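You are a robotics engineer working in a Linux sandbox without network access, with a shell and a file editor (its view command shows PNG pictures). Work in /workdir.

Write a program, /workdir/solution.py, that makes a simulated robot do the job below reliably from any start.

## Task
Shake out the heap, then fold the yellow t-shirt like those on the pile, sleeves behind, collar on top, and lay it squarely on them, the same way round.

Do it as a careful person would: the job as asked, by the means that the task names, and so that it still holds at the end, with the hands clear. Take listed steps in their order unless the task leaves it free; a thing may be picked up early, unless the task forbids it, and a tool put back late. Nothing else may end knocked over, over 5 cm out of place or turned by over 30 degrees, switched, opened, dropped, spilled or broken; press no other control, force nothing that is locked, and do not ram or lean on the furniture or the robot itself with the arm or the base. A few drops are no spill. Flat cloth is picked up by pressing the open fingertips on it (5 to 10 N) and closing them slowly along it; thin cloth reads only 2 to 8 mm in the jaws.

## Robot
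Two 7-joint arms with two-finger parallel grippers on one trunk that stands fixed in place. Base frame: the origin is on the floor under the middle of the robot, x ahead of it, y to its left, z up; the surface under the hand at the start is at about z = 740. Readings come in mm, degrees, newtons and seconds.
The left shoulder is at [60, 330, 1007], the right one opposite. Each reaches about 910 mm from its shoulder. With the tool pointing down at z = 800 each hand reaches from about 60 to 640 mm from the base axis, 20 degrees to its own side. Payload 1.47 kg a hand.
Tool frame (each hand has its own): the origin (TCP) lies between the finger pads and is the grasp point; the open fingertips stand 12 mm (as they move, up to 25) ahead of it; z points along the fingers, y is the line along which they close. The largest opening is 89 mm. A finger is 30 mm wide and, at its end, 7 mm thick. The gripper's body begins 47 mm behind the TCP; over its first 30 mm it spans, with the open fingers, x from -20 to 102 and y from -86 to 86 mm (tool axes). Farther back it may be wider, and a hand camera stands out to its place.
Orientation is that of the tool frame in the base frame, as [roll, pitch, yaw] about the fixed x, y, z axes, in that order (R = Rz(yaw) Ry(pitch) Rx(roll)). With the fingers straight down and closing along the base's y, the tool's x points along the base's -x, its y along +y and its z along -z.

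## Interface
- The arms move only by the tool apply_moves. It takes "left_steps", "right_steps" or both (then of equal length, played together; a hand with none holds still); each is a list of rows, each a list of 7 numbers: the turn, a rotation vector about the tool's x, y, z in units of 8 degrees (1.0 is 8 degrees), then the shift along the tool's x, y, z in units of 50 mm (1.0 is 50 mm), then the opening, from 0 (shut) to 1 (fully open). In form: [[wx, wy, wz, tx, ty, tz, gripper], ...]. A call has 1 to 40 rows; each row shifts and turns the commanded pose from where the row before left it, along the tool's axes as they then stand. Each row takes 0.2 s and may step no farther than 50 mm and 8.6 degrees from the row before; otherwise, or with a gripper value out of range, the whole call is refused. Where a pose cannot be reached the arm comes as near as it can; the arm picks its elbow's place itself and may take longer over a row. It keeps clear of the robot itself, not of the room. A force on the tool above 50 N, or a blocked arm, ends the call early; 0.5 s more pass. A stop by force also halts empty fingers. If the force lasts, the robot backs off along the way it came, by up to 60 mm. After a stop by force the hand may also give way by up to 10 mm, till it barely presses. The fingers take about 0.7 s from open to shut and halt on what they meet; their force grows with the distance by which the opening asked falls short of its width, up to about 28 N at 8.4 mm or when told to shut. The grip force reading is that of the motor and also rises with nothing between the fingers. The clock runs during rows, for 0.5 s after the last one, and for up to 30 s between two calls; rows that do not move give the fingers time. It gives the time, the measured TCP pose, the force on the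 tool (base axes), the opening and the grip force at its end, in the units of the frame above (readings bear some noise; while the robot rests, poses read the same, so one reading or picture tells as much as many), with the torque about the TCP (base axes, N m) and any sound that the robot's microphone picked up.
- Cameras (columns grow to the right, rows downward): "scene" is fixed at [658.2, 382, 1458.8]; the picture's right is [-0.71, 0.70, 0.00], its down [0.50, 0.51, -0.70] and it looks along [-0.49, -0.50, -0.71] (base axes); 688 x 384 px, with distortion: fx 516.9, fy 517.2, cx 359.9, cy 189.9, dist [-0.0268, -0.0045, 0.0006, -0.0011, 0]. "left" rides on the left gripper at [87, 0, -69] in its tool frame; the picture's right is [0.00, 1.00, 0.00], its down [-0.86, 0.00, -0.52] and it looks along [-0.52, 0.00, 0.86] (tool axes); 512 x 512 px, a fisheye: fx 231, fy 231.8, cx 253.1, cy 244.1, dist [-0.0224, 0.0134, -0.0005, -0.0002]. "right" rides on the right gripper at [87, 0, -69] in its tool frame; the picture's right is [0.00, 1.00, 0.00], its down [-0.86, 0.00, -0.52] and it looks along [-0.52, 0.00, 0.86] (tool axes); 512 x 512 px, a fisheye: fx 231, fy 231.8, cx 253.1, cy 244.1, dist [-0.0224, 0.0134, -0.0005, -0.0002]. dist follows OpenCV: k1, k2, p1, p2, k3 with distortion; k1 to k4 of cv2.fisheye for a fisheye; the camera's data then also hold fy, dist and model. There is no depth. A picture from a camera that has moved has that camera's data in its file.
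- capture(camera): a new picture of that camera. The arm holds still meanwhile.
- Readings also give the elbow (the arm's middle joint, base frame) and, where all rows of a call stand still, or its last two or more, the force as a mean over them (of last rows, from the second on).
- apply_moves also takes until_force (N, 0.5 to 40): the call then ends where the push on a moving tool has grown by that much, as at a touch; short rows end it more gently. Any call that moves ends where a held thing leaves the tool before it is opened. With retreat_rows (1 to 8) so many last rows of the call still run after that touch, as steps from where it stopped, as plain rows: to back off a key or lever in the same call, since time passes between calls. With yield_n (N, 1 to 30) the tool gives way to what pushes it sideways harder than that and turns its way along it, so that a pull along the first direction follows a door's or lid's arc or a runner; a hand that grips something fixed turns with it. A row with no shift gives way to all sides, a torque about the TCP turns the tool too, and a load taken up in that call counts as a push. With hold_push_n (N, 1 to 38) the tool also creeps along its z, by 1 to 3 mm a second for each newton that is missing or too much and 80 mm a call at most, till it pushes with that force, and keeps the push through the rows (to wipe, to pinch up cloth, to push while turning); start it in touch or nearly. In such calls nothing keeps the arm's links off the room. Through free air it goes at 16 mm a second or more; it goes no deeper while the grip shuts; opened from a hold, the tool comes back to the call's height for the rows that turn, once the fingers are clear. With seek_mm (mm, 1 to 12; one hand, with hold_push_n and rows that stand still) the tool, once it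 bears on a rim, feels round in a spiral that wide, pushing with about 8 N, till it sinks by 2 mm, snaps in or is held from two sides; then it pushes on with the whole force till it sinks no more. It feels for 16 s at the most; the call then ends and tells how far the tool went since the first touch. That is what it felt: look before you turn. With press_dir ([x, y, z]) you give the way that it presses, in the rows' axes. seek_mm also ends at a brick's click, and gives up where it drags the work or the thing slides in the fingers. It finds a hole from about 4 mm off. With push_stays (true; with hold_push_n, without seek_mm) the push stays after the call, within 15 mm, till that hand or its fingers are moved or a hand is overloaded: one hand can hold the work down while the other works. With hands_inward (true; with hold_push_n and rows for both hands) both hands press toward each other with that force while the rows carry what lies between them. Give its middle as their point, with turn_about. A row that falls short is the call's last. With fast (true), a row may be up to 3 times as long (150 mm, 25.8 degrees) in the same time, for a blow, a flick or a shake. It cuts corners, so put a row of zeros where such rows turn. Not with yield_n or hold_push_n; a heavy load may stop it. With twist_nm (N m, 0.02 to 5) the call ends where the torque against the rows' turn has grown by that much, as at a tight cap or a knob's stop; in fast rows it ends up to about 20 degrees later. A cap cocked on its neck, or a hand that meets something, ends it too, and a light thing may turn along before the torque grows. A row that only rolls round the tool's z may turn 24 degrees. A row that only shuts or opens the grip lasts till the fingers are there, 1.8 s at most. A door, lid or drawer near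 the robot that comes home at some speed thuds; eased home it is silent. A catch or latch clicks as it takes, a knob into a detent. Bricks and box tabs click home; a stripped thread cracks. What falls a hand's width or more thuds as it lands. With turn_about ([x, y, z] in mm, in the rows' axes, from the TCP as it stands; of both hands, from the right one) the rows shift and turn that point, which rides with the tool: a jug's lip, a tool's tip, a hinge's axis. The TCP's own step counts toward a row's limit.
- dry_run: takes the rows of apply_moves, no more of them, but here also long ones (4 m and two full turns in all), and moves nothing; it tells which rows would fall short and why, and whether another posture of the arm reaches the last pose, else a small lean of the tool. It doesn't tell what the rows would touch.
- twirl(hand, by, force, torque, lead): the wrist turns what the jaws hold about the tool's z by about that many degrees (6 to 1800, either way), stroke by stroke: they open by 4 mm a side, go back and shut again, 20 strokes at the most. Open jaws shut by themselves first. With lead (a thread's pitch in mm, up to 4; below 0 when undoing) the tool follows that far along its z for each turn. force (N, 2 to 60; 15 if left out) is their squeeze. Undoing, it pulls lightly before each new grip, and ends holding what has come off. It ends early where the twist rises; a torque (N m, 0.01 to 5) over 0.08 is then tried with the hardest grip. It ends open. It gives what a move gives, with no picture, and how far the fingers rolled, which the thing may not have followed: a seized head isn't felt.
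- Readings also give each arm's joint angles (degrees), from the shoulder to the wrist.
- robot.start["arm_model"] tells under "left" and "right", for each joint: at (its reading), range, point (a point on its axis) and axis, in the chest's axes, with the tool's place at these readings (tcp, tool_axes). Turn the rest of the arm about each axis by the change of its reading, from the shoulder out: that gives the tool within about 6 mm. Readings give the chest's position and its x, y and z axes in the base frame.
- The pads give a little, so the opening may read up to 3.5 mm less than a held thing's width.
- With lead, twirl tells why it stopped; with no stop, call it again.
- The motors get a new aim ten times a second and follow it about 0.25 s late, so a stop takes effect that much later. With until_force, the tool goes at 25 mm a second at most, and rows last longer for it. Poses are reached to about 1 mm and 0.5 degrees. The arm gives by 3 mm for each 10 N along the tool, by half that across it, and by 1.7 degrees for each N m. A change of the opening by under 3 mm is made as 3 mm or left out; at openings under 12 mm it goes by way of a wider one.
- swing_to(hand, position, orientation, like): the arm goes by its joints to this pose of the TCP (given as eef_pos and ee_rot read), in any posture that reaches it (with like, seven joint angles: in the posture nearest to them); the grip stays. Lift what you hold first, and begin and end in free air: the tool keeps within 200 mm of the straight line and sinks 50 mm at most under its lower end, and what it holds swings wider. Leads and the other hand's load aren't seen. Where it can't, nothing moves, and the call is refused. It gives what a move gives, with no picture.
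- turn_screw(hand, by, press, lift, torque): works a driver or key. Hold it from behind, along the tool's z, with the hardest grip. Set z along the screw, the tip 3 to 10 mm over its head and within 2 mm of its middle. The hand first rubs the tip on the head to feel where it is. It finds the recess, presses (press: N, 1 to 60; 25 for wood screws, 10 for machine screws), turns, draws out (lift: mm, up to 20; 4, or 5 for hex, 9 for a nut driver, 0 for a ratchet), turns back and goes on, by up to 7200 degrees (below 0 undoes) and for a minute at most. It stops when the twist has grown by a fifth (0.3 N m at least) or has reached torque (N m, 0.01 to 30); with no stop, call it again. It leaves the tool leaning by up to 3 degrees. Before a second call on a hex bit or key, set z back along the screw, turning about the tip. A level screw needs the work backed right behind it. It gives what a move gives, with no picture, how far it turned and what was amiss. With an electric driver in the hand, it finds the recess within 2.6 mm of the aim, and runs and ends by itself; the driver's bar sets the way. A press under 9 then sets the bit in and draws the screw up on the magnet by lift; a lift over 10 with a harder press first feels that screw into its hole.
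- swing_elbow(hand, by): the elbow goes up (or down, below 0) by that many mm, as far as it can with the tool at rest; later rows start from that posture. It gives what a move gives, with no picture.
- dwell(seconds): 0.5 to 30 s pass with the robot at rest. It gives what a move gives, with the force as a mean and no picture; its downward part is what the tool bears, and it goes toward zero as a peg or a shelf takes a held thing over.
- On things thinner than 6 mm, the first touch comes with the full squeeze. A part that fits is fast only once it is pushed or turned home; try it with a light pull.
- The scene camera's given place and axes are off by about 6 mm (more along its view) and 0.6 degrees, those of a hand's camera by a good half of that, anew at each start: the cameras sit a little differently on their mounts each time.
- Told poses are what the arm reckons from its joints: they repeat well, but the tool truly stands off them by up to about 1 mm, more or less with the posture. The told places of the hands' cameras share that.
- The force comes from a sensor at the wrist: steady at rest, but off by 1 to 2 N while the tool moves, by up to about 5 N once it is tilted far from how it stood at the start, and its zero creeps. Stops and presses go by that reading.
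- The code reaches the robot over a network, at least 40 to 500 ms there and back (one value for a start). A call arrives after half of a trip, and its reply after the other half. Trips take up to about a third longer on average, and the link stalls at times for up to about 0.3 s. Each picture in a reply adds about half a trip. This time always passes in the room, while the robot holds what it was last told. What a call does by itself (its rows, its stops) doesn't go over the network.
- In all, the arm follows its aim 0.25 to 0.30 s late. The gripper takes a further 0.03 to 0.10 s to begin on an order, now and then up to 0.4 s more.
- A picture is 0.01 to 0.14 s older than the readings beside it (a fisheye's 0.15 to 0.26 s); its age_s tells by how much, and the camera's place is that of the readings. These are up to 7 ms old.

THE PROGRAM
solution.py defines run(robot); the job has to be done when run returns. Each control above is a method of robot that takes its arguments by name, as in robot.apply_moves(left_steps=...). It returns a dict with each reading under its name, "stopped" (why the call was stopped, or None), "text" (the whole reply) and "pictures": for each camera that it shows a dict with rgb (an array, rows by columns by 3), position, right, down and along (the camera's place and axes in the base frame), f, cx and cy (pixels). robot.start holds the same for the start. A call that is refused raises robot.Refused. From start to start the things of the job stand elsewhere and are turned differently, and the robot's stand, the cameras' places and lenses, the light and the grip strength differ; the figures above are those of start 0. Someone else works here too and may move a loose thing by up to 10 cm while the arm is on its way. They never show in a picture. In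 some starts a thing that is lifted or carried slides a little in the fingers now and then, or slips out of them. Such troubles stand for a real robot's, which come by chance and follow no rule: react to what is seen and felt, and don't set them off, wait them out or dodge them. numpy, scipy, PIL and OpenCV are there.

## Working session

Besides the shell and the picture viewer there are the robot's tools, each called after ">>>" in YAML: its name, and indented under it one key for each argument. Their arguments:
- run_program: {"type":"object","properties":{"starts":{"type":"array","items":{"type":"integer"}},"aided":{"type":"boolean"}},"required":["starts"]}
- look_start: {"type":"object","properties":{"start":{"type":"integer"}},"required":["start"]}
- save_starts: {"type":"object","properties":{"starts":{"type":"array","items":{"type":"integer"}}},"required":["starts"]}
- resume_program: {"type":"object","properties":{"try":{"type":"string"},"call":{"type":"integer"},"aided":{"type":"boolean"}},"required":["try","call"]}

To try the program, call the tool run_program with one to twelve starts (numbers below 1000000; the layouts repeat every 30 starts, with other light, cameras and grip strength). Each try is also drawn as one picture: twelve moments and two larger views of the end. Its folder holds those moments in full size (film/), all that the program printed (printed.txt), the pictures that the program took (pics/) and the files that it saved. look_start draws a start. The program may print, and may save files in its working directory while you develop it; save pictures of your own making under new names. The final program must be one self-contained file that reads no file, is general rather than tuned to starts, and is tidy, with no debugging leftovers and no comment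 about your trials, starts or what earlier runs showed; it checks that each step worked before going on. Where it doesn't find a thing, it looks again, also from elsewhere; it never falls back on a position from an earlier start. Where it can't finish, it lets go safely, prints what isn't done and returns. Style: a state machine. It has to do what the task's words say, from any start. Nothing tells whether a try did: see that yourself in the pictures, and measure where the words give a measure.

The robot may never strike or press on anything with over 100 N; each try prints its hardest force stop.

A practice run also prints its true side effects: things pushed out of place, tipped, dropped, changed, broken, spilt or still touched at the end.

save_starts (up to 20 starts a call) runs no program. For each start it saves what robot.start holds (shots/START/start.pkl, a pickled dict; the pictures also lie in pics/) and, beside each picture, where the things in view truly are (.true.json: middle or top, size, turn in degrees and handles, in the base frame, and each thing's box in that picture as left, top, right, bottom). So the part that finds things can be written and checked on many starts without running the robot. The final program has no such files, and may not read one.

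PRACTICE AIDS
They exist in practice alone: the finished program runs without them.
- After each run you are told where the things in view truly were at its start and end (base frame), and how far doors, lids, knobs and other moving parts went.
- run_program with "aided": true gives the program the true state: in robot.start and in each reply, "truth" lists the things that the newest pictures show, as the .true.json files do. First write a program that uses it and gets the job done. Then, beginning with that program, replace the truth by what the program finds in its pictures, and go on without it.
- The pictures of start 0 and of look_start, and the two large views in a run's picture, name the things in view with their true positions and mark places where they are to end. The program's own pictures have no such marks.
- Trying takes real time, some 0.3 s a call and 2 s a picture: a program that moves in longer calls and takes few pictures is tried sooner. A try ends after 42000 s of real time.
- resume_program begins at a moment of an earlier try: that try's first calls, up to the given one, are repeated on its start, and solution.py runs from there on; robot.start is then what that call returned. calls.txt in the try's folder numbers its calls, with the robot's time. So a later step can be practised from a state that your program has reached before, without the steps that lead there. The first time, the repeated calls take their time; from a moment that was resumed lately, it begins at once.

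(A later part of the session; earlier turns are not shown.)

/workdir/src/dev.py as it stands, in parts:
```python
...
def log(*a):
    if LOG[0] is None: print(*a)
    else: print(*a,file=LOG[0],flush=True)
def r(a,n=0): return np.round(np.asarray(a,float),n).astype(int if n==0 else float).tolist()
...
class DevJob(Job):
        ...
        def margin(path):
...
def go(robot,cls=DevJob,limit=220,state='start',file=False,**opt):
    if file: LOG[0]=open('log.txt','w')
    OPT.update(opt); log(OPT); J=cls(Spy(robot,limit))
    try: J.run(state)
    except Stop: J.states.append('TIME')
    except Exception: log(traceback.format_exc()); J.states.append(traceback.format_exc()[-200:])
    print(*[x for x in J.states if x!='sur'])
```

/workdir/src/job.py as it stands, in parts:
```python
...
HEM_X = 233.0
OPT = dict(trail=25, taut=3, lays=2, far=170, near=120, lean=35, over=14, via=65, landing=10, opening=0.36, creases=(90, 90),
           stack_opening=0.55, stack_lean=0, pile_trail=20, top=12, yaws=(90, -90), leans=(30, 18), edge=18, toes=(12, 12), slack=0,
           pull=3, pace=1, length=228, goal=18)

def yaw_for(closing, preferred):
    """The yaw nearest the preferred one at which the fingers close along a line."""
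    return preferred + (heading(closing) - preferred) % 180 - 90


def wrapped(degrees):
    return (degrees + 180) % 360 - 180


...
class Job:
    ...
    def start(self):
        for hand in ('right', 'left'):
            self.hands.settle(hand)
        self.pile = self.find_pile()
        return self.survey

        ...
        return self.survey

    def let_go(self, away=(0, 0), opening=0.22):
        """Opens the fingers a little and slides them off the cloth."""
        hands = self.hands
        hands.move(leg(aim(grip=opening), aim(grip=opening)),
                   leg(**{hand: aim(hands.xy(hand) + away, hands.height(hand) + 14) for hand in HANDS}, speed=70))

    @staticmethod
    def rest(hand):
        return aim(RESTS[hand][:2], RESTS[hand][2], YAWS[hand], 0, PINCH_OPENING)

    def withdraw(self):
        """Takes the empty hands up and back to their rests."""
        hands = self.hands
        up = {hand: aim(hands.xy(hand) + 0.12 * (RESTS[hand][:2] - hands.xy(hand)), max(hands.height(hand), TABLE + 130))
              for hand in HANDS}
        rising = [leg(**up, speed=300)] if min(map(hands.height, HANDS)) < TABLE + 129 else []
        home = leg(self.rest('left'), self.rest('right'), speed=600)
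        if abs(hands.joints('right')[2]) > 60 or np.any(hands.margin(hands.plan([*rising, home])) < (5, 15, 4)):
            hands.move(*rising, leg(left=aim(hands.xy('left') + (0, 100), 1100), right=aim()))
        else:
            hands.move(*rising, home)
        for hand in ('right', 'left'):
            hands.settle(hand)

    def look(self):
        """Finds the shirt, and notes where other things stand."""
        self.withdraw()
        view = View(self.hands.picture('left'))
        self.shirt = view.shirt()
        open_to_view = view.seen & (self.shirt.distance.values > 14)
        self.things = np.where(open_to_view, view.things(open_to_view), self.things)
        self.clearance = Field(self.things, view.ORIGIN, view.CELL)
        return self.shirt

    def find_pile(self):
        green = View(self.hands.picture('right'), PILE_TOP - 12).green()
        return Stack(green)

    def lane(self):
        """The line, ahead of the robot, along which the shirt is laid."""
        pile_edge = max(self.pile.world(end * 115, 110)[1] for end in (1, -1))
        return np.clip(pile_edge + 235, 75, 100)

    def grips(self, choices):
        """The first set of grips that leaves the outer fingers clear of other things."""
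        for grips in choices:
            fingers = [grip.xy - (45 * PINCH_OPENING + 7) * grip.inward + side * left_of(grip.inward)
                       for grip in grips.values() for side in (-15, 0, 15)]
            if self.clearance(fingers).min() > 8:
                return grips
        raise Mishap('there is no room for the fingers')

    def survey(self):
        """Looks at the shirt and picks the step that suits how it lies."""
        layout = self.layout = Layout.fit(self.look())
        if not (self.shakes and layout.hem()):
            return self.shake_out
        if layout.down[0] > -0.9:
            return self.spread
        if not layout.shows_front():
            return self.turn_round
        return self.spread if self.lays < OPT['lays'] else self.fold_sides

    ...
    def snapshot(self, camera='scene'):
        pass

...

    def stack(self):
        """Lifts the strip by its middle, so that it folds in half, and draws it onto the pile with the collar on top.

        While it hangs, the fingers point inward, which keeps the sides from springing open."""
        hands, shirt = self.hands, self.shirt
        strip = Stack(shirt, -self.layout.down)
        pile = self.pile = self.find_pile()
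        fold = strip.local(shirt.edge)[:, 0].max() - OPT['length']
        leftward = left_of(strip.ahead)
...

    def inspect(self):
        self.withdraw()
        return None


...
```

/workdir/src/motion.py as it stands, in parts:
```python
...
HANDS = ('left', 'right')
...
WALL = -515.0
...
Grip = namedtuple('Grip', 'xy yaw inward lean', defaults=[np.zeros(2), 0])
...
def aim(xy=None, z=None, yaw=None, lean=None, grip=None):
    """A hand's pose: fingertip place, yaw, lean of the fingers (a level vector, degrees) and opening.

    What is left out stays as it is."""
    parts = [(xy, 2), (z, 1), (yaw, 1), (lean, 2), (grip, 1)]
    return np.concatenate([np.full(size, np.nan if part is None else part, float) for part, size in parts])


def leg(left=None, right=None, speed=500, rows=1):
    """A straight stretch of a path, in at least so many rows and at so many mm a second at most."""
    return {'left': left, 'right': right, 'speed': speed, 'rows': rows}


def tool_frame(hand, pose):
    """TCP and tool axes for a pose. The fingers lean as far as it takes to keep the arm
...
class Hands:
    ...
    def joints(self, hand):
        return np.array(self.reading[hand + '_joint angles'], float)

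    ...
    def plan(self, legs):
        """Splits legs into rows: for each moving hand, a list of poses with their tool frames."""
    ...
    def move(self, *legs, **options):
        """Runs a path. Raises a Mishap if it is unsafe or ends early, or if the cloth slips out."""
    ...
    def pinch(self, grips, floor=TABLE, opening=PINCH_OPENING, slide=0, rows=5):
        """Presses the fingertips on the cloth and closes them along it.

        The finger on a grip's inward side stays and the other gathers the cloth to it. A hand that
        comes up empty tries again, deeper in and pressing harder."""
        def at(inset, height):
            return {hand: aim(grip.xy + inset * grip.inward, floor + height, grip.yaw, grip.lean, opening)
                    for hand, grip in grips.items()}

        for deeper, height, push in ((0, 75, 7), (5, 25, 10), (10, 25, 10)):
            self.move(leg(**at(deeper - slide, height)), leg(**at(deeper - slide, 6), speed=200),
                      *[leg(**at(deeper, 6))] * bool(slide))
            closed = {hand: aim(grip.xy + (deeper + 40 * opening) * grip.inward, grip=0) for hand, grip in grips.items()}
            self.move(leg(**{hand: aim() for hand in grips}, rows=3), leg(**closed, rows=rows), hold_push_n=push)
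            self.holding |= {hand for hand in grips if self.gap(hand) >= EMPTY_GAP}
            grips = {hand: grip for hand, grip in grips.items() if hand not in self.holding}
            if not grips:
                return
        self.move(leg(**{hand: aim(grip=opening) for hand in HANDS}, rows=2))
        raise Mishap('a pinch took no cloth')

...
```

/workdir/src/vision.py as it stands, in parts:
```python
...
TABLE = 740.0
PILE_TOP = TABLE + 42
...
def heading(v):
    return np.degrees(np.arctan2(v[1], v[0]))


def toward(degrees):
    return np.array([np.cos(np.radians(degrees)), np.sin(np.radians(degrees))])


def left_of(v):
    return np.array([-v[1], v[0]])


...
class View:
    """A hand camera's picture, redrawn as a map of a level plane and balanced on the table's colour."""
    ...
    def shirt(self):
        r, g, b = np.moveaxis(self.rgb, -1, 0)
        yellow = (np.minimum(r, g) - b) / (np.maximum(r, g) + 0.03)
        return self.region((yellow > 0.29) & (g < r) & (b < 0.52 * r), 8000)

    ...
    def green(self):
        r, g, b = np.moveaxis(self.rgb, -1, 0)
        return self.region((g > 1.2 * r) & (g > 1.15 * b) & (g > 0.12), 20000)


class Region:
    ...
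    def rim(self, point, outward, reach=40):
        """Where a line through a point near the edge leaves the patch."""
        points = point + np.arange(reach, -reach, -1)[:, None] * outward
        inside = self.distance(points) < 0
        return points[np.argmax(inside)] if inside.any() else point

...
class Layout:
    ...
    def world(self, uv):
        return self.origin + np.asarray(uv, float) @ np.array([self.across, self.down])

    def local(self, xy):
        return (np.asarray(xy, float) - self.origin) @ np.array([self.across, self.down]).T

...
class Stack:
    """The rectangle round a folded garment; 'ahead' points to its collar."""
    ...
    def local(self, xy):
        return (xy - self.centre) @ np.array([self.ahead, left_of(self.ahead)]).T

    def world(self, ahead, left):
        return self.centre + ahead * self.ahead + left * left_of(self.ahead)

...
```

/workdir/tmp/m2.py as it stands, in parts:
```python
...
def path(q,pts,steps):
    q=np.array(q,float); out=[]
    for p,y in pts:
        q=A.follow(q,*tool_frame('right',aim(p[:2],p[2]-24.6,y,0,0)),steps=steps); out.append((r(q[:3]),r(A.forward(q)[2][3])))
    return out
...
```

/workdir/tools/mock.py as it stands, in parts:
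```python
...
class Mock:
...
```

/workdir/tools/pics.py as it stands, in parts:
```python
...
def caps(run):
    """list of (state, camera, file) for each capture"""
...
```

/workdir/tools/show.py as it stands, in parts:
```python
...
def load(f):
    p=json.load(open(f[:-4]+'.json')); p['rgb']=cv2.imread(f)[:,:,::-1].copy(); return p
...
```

View /workdir/tmp/a.png

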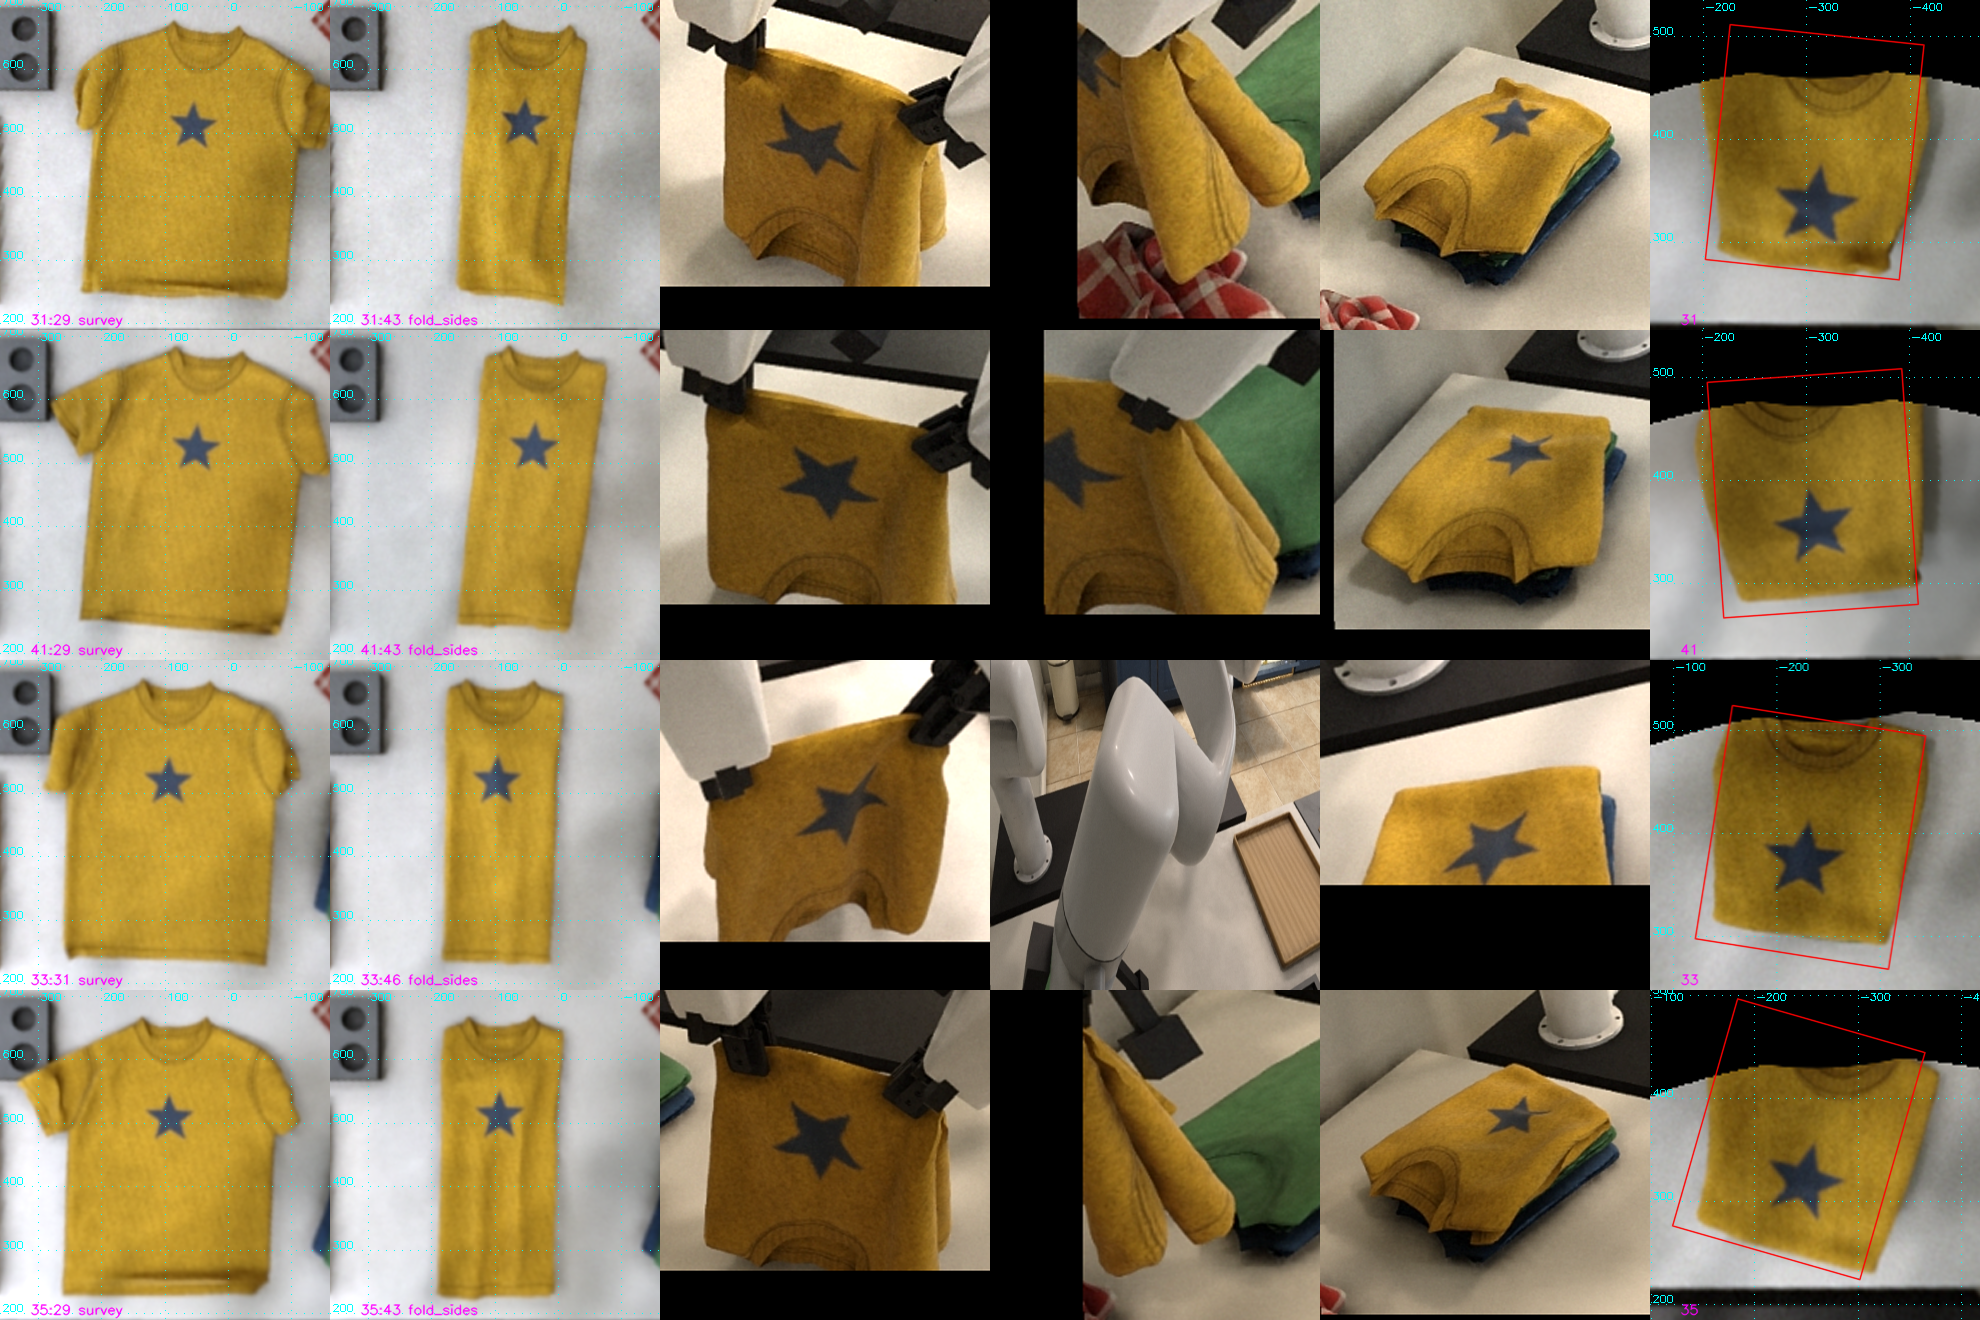

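View /workdir/tmp/b.png

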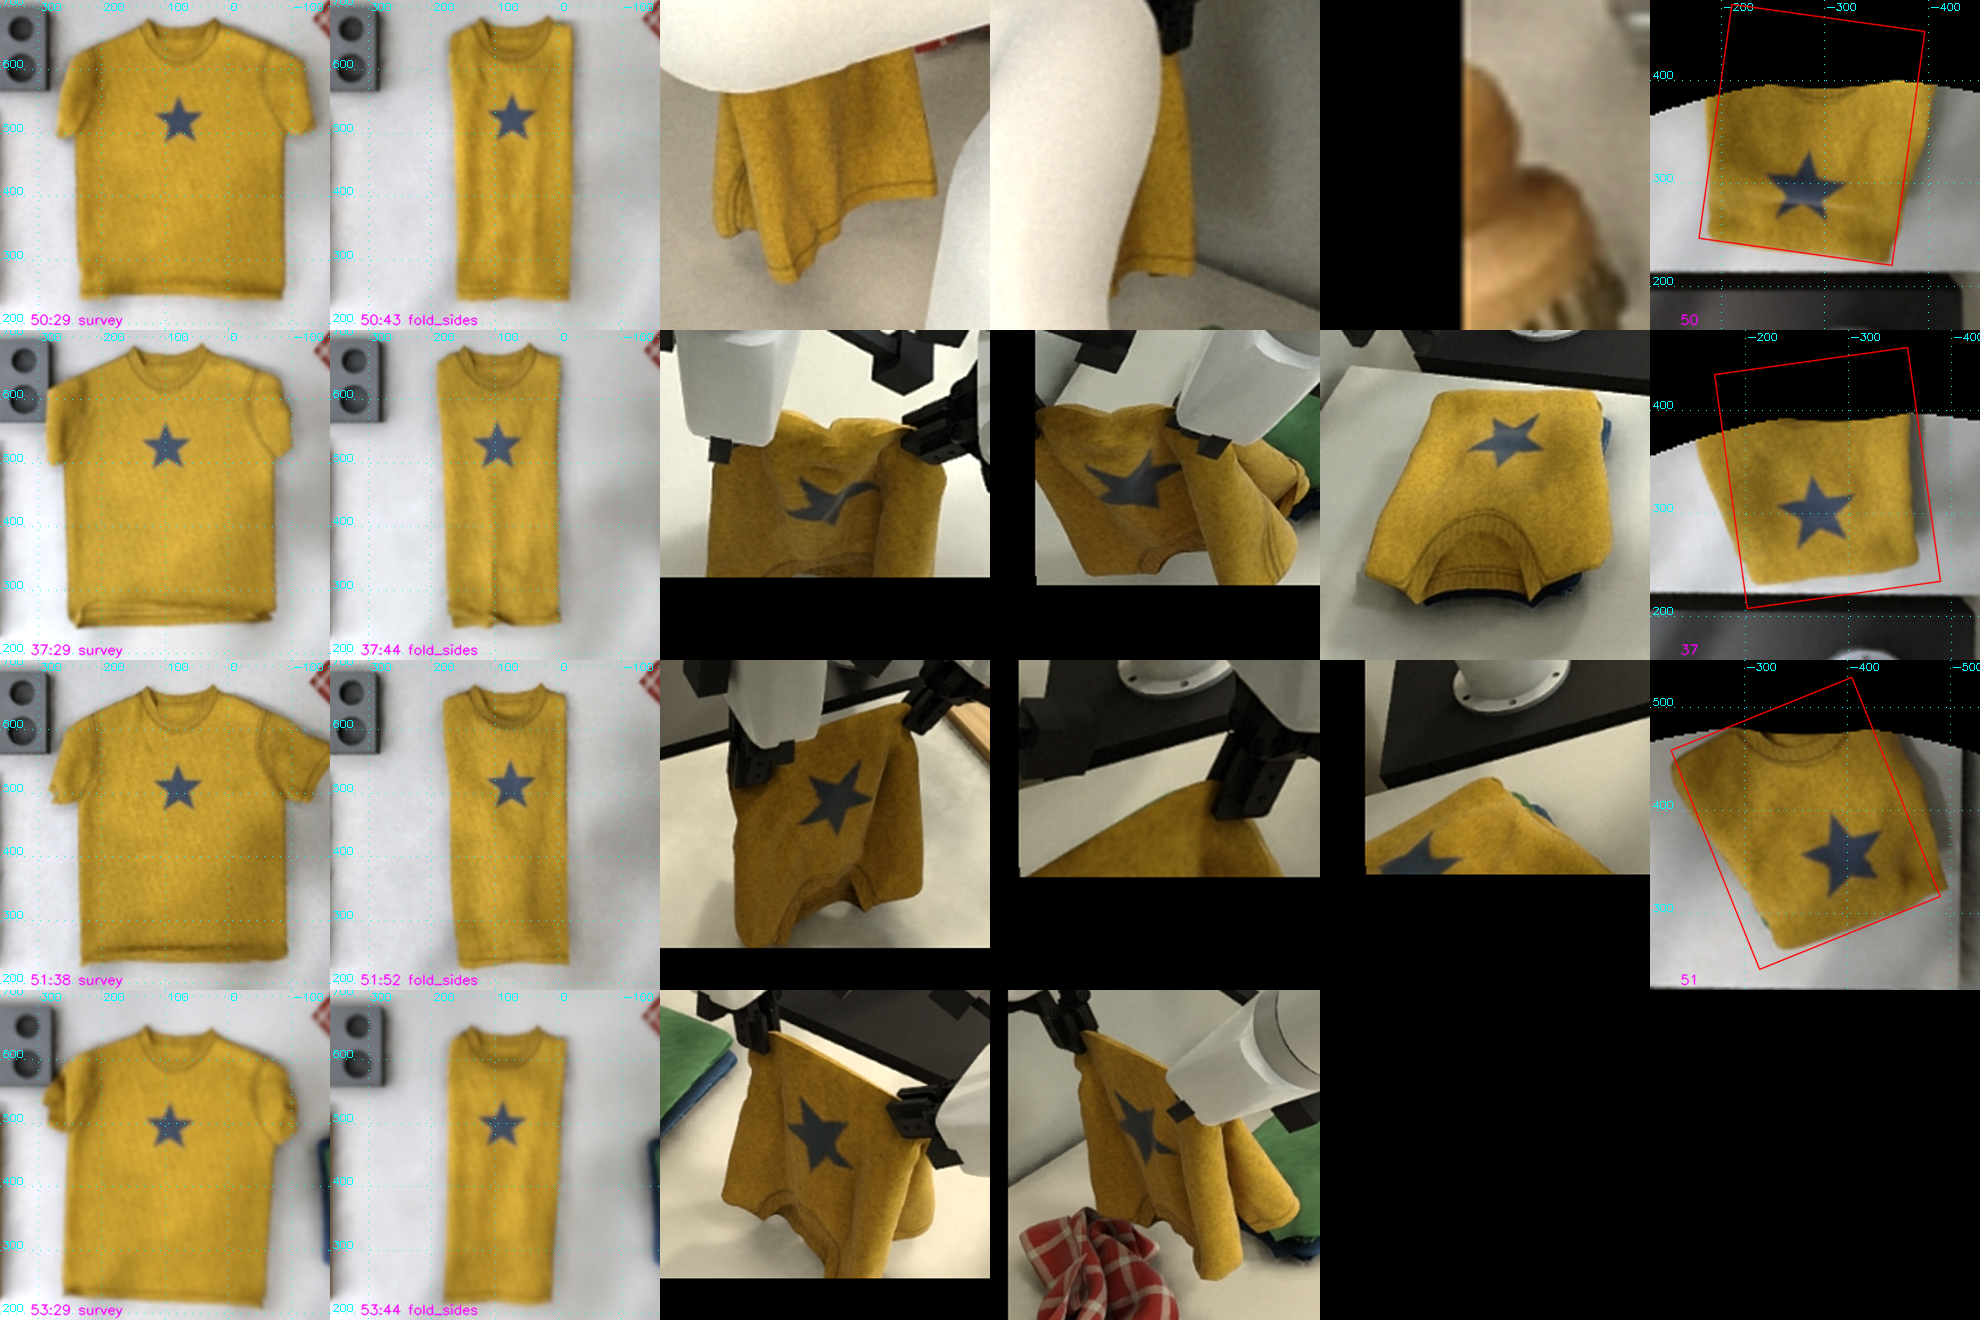

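```bash
cd /workdir; grep -n -B3 -A3 "stopped" runs/015_start33/log.txt runs/015_start40/log.txt | grep -v "     T" | cut -c1-230 | head -40
cat > tmp/w1.py <<'E'
import sys; sys.path.insert(0,'/workdir/tools')
from pics import *
def widths(R,B,at):
    e=B.local(R.edge); top=e[:,0].max(); out=[]
    for v in at:
        s=e[np.abs(top-e[:,0]-v)<6][:,1]; out.append((int(s.max()),int(s.min())) if len(s) else None)
    return out
for b in sys.argv[1].split(','):
  for run in sorted(glob.glob(f'/workdir/runs/{b}_start*')):
    C=caps(run); i=[k for k,c in enumerate(C) if c[0]=='stack']; ins=[c for c in C if c[0]=='inspect' and c[1]=='right']
    if not ins: continue
    t=open(run+'/log.txt').read(); o=eval(t.splitlines()[0])
    R=View(load(C[i[0]-1][2]),TABLE+8).shirt(); B=Stack(R,np.array([1,0])); a=widths(R,B,(50,228,400))
    P=Stack(View(load(C[i[0]][2]),PILE_TOP-12).green()); Y=View(load(ins[0][2]),PILE_TOP+12).shirt(); D=Stack(Y,P.ahead); D.ahead=P.ahead; D.centre=P.centre
    f=widths(Y,D,(50,120,200)); W=lambda a:[x[0]-x[1] if x else 0 for x in a]
    print(run[-11:],'strip',W(a),'final',W(f),f,{k:o.get(k) for k in('yaws','toes','edge','slack','stack_opening','sides')}.values().__repr__()[12:])
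E
python tmp/w1.py 014,015
```

```text
runs/015_start33/log.txt-53-   fit 700 area 1403 [676, 82, 88] front True hem True [[8, 0, 10, 1], [7, 0, 10, 1]] folds [([200, 143], 18), ([189, 147], 19)]
runs/015_start33/log.txt-54-== fold_sides
runs/015_start33/log.txt-55-   crease 1 [90, 90]
runs/015_start33/log.txt:56:32 ap8 t=83.2 l[634,177,768] F[0,0,1] g32.4|r[259,187,768] F[0,0,2] g32.0 e[215,-176,1209] j[37,39,36] m[37,103,58] stopped in row 8 (left hand): the force on the too 
runs/015_start33/log.txt-57-33 ap8 t=85.5 l[636,163,768] F[0,2,6] g6.5|r[260,175,768] F[0,1,6] g4.7 e[213,-184,1216] j[35,37,36] m[74,230,71]  
runs/015_start33/log.txt-58-34 ap18 t=89.7 l[637,190,767] F[0,0,4] g3.6|r[258,199,768] F[0,0,3] g4.0 e[185,-73,1090] j[59,65,30] m[34,190,53]  
runs/015_start33/log.txt-59-35 ap3 t=91.9 l[639,211,780] F[0,0,2] g19.4|r[259,219,782] F[0,0,0] g20.2 e[182,-74,1097] j[59,64,30] m[57,341,53]  
--
runs/015_start40/log.txt-74-   box [447, 61] -10 [448, 347] fill 75
runs/015_start40/log.txt-75-   fit 487 area 1169 [680, 109, 93] front True hem False [[3, 0, 0, 1], [10, 10, 10, 0]] folds [([101, 84], 3), ([239, 131], 41)]
runs/015_start40/log.txt-76-   crease -1 [90, 90]
runs/015_start40/log.txt:77:46 ap7 t=127.3 l[259,-1,775] F[0,0,0] g31.7|r[642,17,768] F[0,0,1] g31.7 e[309,-215,1123] j[22,57,15] m[112,101,35] stopped in row 7 (right hand): the force on the to 
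runs/015_start40/log.txt-78-47 ap8 t=129.7 l[259,12,768] F[0,-2,6] g2.9|r[643,32,767] F[0,-2,7] g3.1 e[309,-206,1113] j[24,59,14] m[123,199,32]  
runs/015_start40/log.txt-79-48 ap18 t=134.2 l[258,-14,767] F[0,0,2] g2.9|r[644,4,766] F[1,1,1] g2.9 e[327,-323,1138] j[-5,56,36] m[79,92,30]  
runs/015_start40/log.txt-80-49 ap3 t=136.6 l[258,-36,780] F[-1,0,0] g19.9|r[645,-21,780] F[1,0,0] g19.9 e[321,-338,1151] j[-9,53,37] m[111,78,63]  
--
runs/015_start40/log.txt-92-   MARGIN [-8, 200, 38] (3, 9, 10, [447, 133, 877, 26], [447, 108, 848, 20])  
runs/015_start40/log.txt-93-55 ap11 t=153.0 l[447,173,769] F[-2,0,10] g7.7|r[450,30,772] F[-2,0,7] g8.4 e[253,-215,1202] j[24,40,28] m[-8,200,38]  
runs/015_start40/log.txt-94-   MARGIN [4, 140, 37] (1, 9, 9, [448, 148, 908, 26], [449, 127, 856, 26])  
runs/015_start40/log.txt:95:56 ap5 t=154.7 l[447,178,907] F[0,0,0] g0.0|r[449,23,912] F[0,0,0] g7.9 e[191,-271,1268] j[11,20,37] m[4,140,37] stopped in row 4 (left hand): the held thing left  
runs/015_start40/log.txt-96-MISHAP the cloth slipped out of a hand
runs/015_start40/log.txt-97-== recover
runs/015_start40/log.txt-98-   MARGIN [10, 144, 39] (3, 9, 9, [448, 161, 1019, 26], [448, 117, 975, 26])  
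014_start31 strip [175, 177, 178] final [212, 196, 180] [(105, -107), (97, -99), (93, -87)] [(270, -90), None, 18, None, 0.4, None])
014_start33 strip [183, 179, 165] final [214, 207, 183] [(106, -108), (101, -106), (92, -91)] [(270, -90), None, 18, None, 0.55, None])
014_start35 strip [187, 184, 175] final [226, 214, 187] [(113, -113), (97, -117), (86, -101)] [(270, -90), None, 18, None, 0.4, None])
014_start36 strip [202, 187, 225] final [239, 223, 195] [(113, -126), (108, -115), (91, -104)] [(270, -90), None, 18, None, 0.55, None])
014_start38 strip [212, 184, 160] final [265, 242, 205] [(135, -130), (119, -123), (91, -114)] [(65, -115), None, 18, None, 0.4, None])
014_start41 strip [187, 175, 176] final [223, 209, 192] [(116, -107), (109, -100), (94, -98)] [(65, -115), None, 18, None, 0.55, None])
014_start42 strip [185, 170, 170] final [240, 216, 176] [(131, -109), (118, -98), (98, -78)] [(270, -90), None, 18, None, 0.4, None])
014_start48 strip [177, 179, 189] final [216, 205, 192] [(119, -97), (109, -96), (94, -98)] [(65, -115), None, 18, None, 0.55, None])
014_start50 strip [179, 175, 179] final [221, 197, 178] [(105, -116), (93, -104), (88, -90)] [(270, -90), None, 18, None, 0.55, None])
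014_start55 strip [187, 177, 165] final [269, 237, 193] [(142, -127), (122, -115), (95, -98)] [(65, -115), None, 18, None, 0.4, None])
015_start31 strip [177, 166, 165] final [216, 199, 167] [(110, -106), (96, -103), (87, -80)] [(90, -90), (12, 12), 18, 0, 0.55, None])
015_start33 strip [177, 167, 161] final [203, 193, 173] [(103, -100), (97, -96), (86, -87)] [(270, -90), (15, 15), 18, 0, 0.55, None])
015_start35 strip [183, 175, 175] final [219, 199, 178] [(110, -109), (93, -106), (81, -97)] [(270, -90), (3, 10), 35, 0, 0.55, None])
015_start37 strip [188, 173, 167] final [206, 193, 162] [(119, -87), (111, -82), (90, -72)] [(90, -90), (12, 12), 18, 24, 0.55, None])
015_start41 strip [187, 181, 173] final [230, 218, 185] [(113, -117), (106, -112), (88, -97)] [(90, -90), (12, 12), 18, 0, 0.55, (-1, 1)])
015_start50 strip [190, 177, 171] final [223, 206, 181] [(111, -112), (102, -104), (93, -88)] [(270, -90), (0, 0), 18, 0, 0.55, (-1, 1)])
015_start51 strip [187, 177, 169] final [204, 205, 178] [(103, -101), (94, -111), (80, -98)] [(90, -90), (12, 12), 18, 0, 0.75, None])
```

```bash
cd /workdir; cp -r src old/src_b015; python - <<'E'
s=open('src/motion.py').read()
a=s.index("        def at(inset, height):"); b=s.index("            self.holding |=")
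s=s[:a]+'''        def at(inset, height):
            poses = {hand: aim(grip.xy + inset * grip.inward, floor + height, grip.yaw, grip.lean, opening)
                     for hand, grip in grips.items()}
            for hand, pose in poses.items():
                pose[2] += np.abs(tool_frame(hand, pose)[1][2, :2]) @ (15, 45 * opening + 7)
            return poses

        for deeper, height, push in ((0, 75, 7), (5, 25, 10), (10, 25, 10)):
            self.move(leg(**at(deeper - slide, height)), leg(**at(deeper - slide, 18), speed=200),
                      leg(**at(deeper - slide, 6), speed=60), *[leg(**at(deeper, 6))] * bool(slide))
            closed = {hand: aim(grip.xy + (deeper + 40 * opening) * grip.inward, grip=0) for hand, grip in grips.items()}
            self.move(leg(**{hand: aim() for hand in grips}, rows=3), leg(**closed, rows=rows), hold_push_n=push)
'''+s[b:]
open('src/motion.py','w').write(s)

s=open('src/job.py').read()
a=s.index("    def stack(self):"); b=s.index("    def inspect(self):")
s=s[:a]+'''    @staticmethod
    def abreast(centre, z, ahead, span, toe=0):
        """Both hands side by side, their fingers closing along a line.

        The right one leans away from the wall and the left one away from the right one's camera."""
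        leftward = left_of(ahead)
        spots = {hand: centre + side * span / 2 * leftward for hand, side in zip(HANDS, (1, -1))}
        right = max(-toe, (WALL + OPT['wall'] - spots['right'][1]) / 4.5)
        left = max(toe, right + (OPT['apart'] - span) / 1.7)
        return {hand: aim(spots[hand], z, yaw + heading(ahead), -lean * leftward)
                for hand, yaw, lean in zip(HANDS, (270, -90), (left, right))}

    def stack(self):
        """Lifts the strip by its middle, so that it folds in half, and draws it onto the pile with the collar on top."""
        hands, shirt = self.hands, self.shirt
        strip = Stack(shirt, -self.layout.down)
        self.pile = self.find_pile()
        fold = strip.local(shirt.edge)[:, 0].max() - OPT['length']
        leftward, opening = left_of(strip.ahead), OPT['stack_opening']
        edges = [shirt.rim(strip.world(fold, side * strip.width / 2), side * leftward) for side in (1, -1)]
        middle, span = np.mean(edges, axis=0), np.linalg.norm(edges[0] - edges[1]) - 2 * OPT['edge']
        drift = OPT['drift'] * strip.ahead
        hands.pinch({hand: Grip(pose[:2] - drift / 2, pose[3], drift / (40 * opening), pose[4:6])
                     for hand, pose in self.abreast(middle, TABLE, strip.ahead, span).items()},
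                    TABLE + 4, opening, rows=OPT['rows'])
        return self.carry(middle + drift / 2, strip.ahead, span)

    def carry(self, middle, ahead, span):
        """While the strip hangs, the hands come closer, which makes up for its sides springing open."""
        hands, pile = self.hands, self.pile
        turn = wrapped(heading(pile.ahead) - heading(ahead))
        hang, goal = OPT['length'] + 6 - 42 * OPT['stack_opening'], pile.world(OPT['goal'] - pile.length / 2, 0)

        def held(centre, z, speed, share=1, slack=1):
            return leg(**self.abreast(centre, z, toward(heading(ahead) + share * turn),
                                      span + OPT['pull'] - slack * OPT['slack'], slack * OPT['toe']), speed=speed)

        above = goal + (hang + OPT['pile_trail'] + 15) * pile.ahead
        hands.move(held(middle, TABLE + 70, 150, 0, OPT['early']), held(middle, TABLE + hang + 20, 180, 0, OPT['early']),
                   *[held(middle + share * (above - middle), PILE_TOP + hang + 25, 220, share, max(share, OPT['early']))
                     for share in np.linspace(0, 1, 5)[1:]])
        self.snapshot()
        hands.move(held(above - 15 * pile.ahead, PILE_TOP + hang - 5, 110),
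                   held(above - 75 * pile.ahead, PILE_TOP + hang - 55, 140),
                   held(goal + 65 * pile.ahead, PILE_TOP + 65, 140, slack=OPT['late']), held(goal, PILE_TOP + OPT['top'], 90, slack=0))
        self.let_go(-12 * pile.ahead, 0.3)
        return self.inspect

'''+s[b:]
a=s.index("OPT = dict("); b=s.index("def yaw_for")
s=s[:a]+'''OPT = dict(trail=25, taut=3, lays=2, far=170, near=120, lean=35, over=14, via=65, landing=10, opening=0.36, creases=(87, 94),
           stack_opening=0.8, pile_trail=20, top=12, edge=18, toe=0, slack=30, early=1, late=0.3, wall=75, apart=160,
           pull=3, length=228, goal=18, drift=12, rows=10)


'''+s[b:]
open('src/job.py','w').write(s)
E
python tmp/m3.py "[dict(),dict(wall=85),dict(toe=10),dict(apart=165,slack=40)]" "(2,10,13,21,25,27,28,18)" late
```

```text
{} {stack: [3,-4,-29],w_inspec: [7,6,-27]} ik 0
{'wall': 85} {stack: [3,4,-29],w_inspec: [7,15,-27]} ik 0
{'toe': 10} {stack: [3,-4,-27],w_inspec: [7,6,-26]} ik 0
{'apart': 165, 'slack': 40} {stack: [7,-4,-30],w_inspec: [11,6,-28]} ik 0
```

```bash
cd /workdir; cat > solution.py <<'E'
import sys; sys.path.insert(0,'/workdir/src')
from dev import *
N=int(os.getcwd().split('start')[-1]) if 'start' in os.getcwd() else 0
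CAL={21:[(0,0,0),(0,0,.8)],25:[(15,0,0),(15,0,.8)],17:[(30,0,0),(20,20,0)],10:[(35,20,0),(35,10,.3)],13:[(20,-10,0),(10,0,.8)],2:[]}
class J(DevJob):
    def snapshot(s,camera='scene'): log('   LJ',r(s.hands.joints('left')),r(s.spy.last['left_elbow']))
    def late(s):
        s.start(); H=s.hands; c=np.array([430.,85])
        def two(span,L,R,g): return dict(left=aim(c+(0,span/2),1000,270,(0,-L),g),right=aim(c-(0,span/2),1000,-90,(0,-R),g))
        for L,R,g in CAL.get(N,[]):
            s0=185-1.7*(L-R)
            H.move(leg(**two(230,L,R,g),speed=300),leg(**two(s0,L,R,g),speed=200))
            H.move(leg(**two(s0-90,L,R,g),speed=14),until_force=1.5)
            log('CAL',L,R,g,'span',r(H.xy('left')-H.xy('right')),'model',r(H.margin(H.plan([leg(aim(),aim())]))-999))
            H.move(leg(**two(230,L,R,g),speed=200))
        if N==2:
            for d in (0.5,0.9,1.2,2.2):
                H.move(leg(**two(230,0,0,.8))); t=s.spy.last['clock']
                H.move(leg(left=aim(H.xy('left')+(10*d,0),grip=0),rows=10)); log('SHUT',d,round(s.spy.last['clock']-t,1))
        H.move(leg(**two(230,15,0,0),speed=300))
        mv=H.move; first=[1]
        def move(*legs,**k):
            if first: first.pop(); legs=legs[1:]
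            try: mv(*legs,**k)
            finally: s.snapshot(); log('   TXT',s.spy.last['text'][:0],[l for l in s.spy.last['text'].splitlines() if 'short' in l or 'reach' in l][:2])
        H.move=move
        return s.carry(c,toward(0),141)
    def inspect(s): s.withdraw()
def run(robot):
    go(robot,J,limit=165,file=True,state='late',lax=999,wall=85,top=20,fails=-1)
E
python - <<'E'
import sys; sys.path.insert(0,'/workdir/tools'); sys.path.insert(0,'/workdir')
from mock import *
import solution
M=Mock(21); rp=M.reply; M.reply=lambda: dict(rp(),left_elbow=[0,0,0]); solution.N=21
go(M,solution.J,state='late',lax=999,wall=85,top=20)
E
```

```text
{'trail': 25, 'taut': 3, 'lays': 2, 'far': 170, 'near': 120, 'lean': 35, 'over': 14, 'via': 65, 'landing': 10, 'opening': 0.36, 'creases': (87, 94), 'stack_opening': 0.8, 'pile_trail': 20, 'top': 20, 'edge': 18, 'toe': 0, 'slack': 30, 'early': 1, 'late': 0.3, 'wall': 85, 'apart': 160, 'pull': 3, 'length': 228, 'goal': 18, 'drift': 12, 'rows': 10, 'lax': 999}
== late
1 sw0 t=1.8 l[392,246,1109] F[0] g89.0|r[420,-200,1125] F[0] g89.0 e0 j[1,-18,15]   
2 sw0 t=3.6 l[390,110,1160] F[0] g89.0|r[420,-200,1125] F[0] g89.0 e0 j[1,-18,15]   
3 cap right
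4 ap5 t=5.4 l[430,178,1025] F[0] g3.5|r[430,-8,1025] F[0] g3.5 e0 j[18,3,24] m[37,97,56]  
   MARGIN [-37, 125, 58] (17, 4, 9, [408, 133, 1110, 38], [430, 124, 1097, 26])  
5 ap17 t=9.4 l[430,135,1025] F[0] g3.5|r[430,35,1025] F[0] g3.5 e0 j[21,9,26] m[-37,125,58]  
   MARGIN [-35, 139, 58] (1, 4, 9, [408, 135, 1110, 38], [430, 122, 1097, 26])  
CAL 0 0 0 span [0, 100] model [-35, 139, 58]
6 ap2 t=10.6 l[430,200,1025] F[0] g3.5|r[430,-30,1025] F[0] g3.5 e0 j[16,0,23] m[18,117,56]  
7 ap2 t=11.8 l[430,178,1025] F[0] g71.2|r[430,-8,1025] F[0] g71.2 e0 j[18,3,24] m[37,117,56]  
   MARGIN [-37, 125, 58] (17, 4, 9, [408, 133, 1110, 38], [430, 124, 1097, 26])  
8 ap17 t=15.8 l[430,135,1025] F[0] g71.2|r[430,35,1025] F[0] g71.2 e0 j[21,9,26] m[-37,125,58]  
   MARGIN [-35, 139, 58] (1, 4, 9, [408, 135, 1110, 38], [430, 122, 1097, 26])  
CAL 0 0 0.8 span [0, 100] model [-35, 139, 58]
9 ap2 t=17.0 l[430,200,1025] F[0] g71.2|r[430,-30,1025] F[0] g71.2 e0 j[16,0,23] m[18,117,56]  
10 ap1 t=18.0 l[430,206,1024] F[0] g3.5|r[430,-30,1025] F[0] g3.5 e0 j[16,0,23] m[109,117,52]  
11 ap14 t=21.6 l[498,-242,1029] F[0] g3.5|r[545,-358,1032] F[0] g3.5 e0 j[-4,1,1] m[16,81,15]  
   LJ [45, 31, 8, 75, 5, 49, 160] [0, 0, 0]
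   TXT  []
   LJ [45, 31, 8, 75, 5, 49, 160] [0, 0, 0]
   MARGIN [16, 21, -12]   (15, 'left', [69, 40, 4, 89, -6, 35, 187])
12 ap15 t=25.4 l[276,-320,826] F[0] g3.5|r[331,-457,826] F[0] g3.5 e0 j[-17,-22,-7] m[16,21,-12]  
   LJ [69, 40, 4, 89, -6, 35, 187] [0, 0, 0]
   TXT  []
   MARGIN [18, 16, -14]   (3, 'left', [70, 39, 3, 88, -6, 37, 189])
13 ap3 t=26.8 l[265,-324,840] F[0] g26.7|r[320,-462,840] F[0] g26.7 e0 j[-18,-27,-8] m[18,16,-14]  
   LJ [70, 39, 3, 88, -6, 37, 189] [0, 0, 0]
   TXT  []
== inspect
   MARGIN [31, 28, -12]   (1, 'left', [68, 32, 4, 95, -5, 37, 187])
   MARGIN [31, 28, -12]   (1, 'left', [68, 32, 4, 95, -5, 37, 187])
14 ap7 t=29.0 l[390,110,1160] F[0] g32.0|r[420,-200,1125] F[0] g32.0 e0 j[-25,-22,35] m[31,28,-12]  
   LJ [46, -13, -10, 99, -2, 94, 36] [0, 0, 0]
   TXT  []
15 sw0 t=30.8 l[390,110,1160] F[0] g32.0|r[420,-200,1125] F[0] g32.0 e0 j[1,-18,15]   
16 sw0 t=32.6 l[390,110,1160] F[0] g32.0|r[420,-200,1125] F[0] g32.0 e0 j[1,-18,15]   
lat ins
```

```bash
cd /workdir; sed -i 's/speed=14),until/speed=8),until/' solution.py
```

```text
(no output)
```

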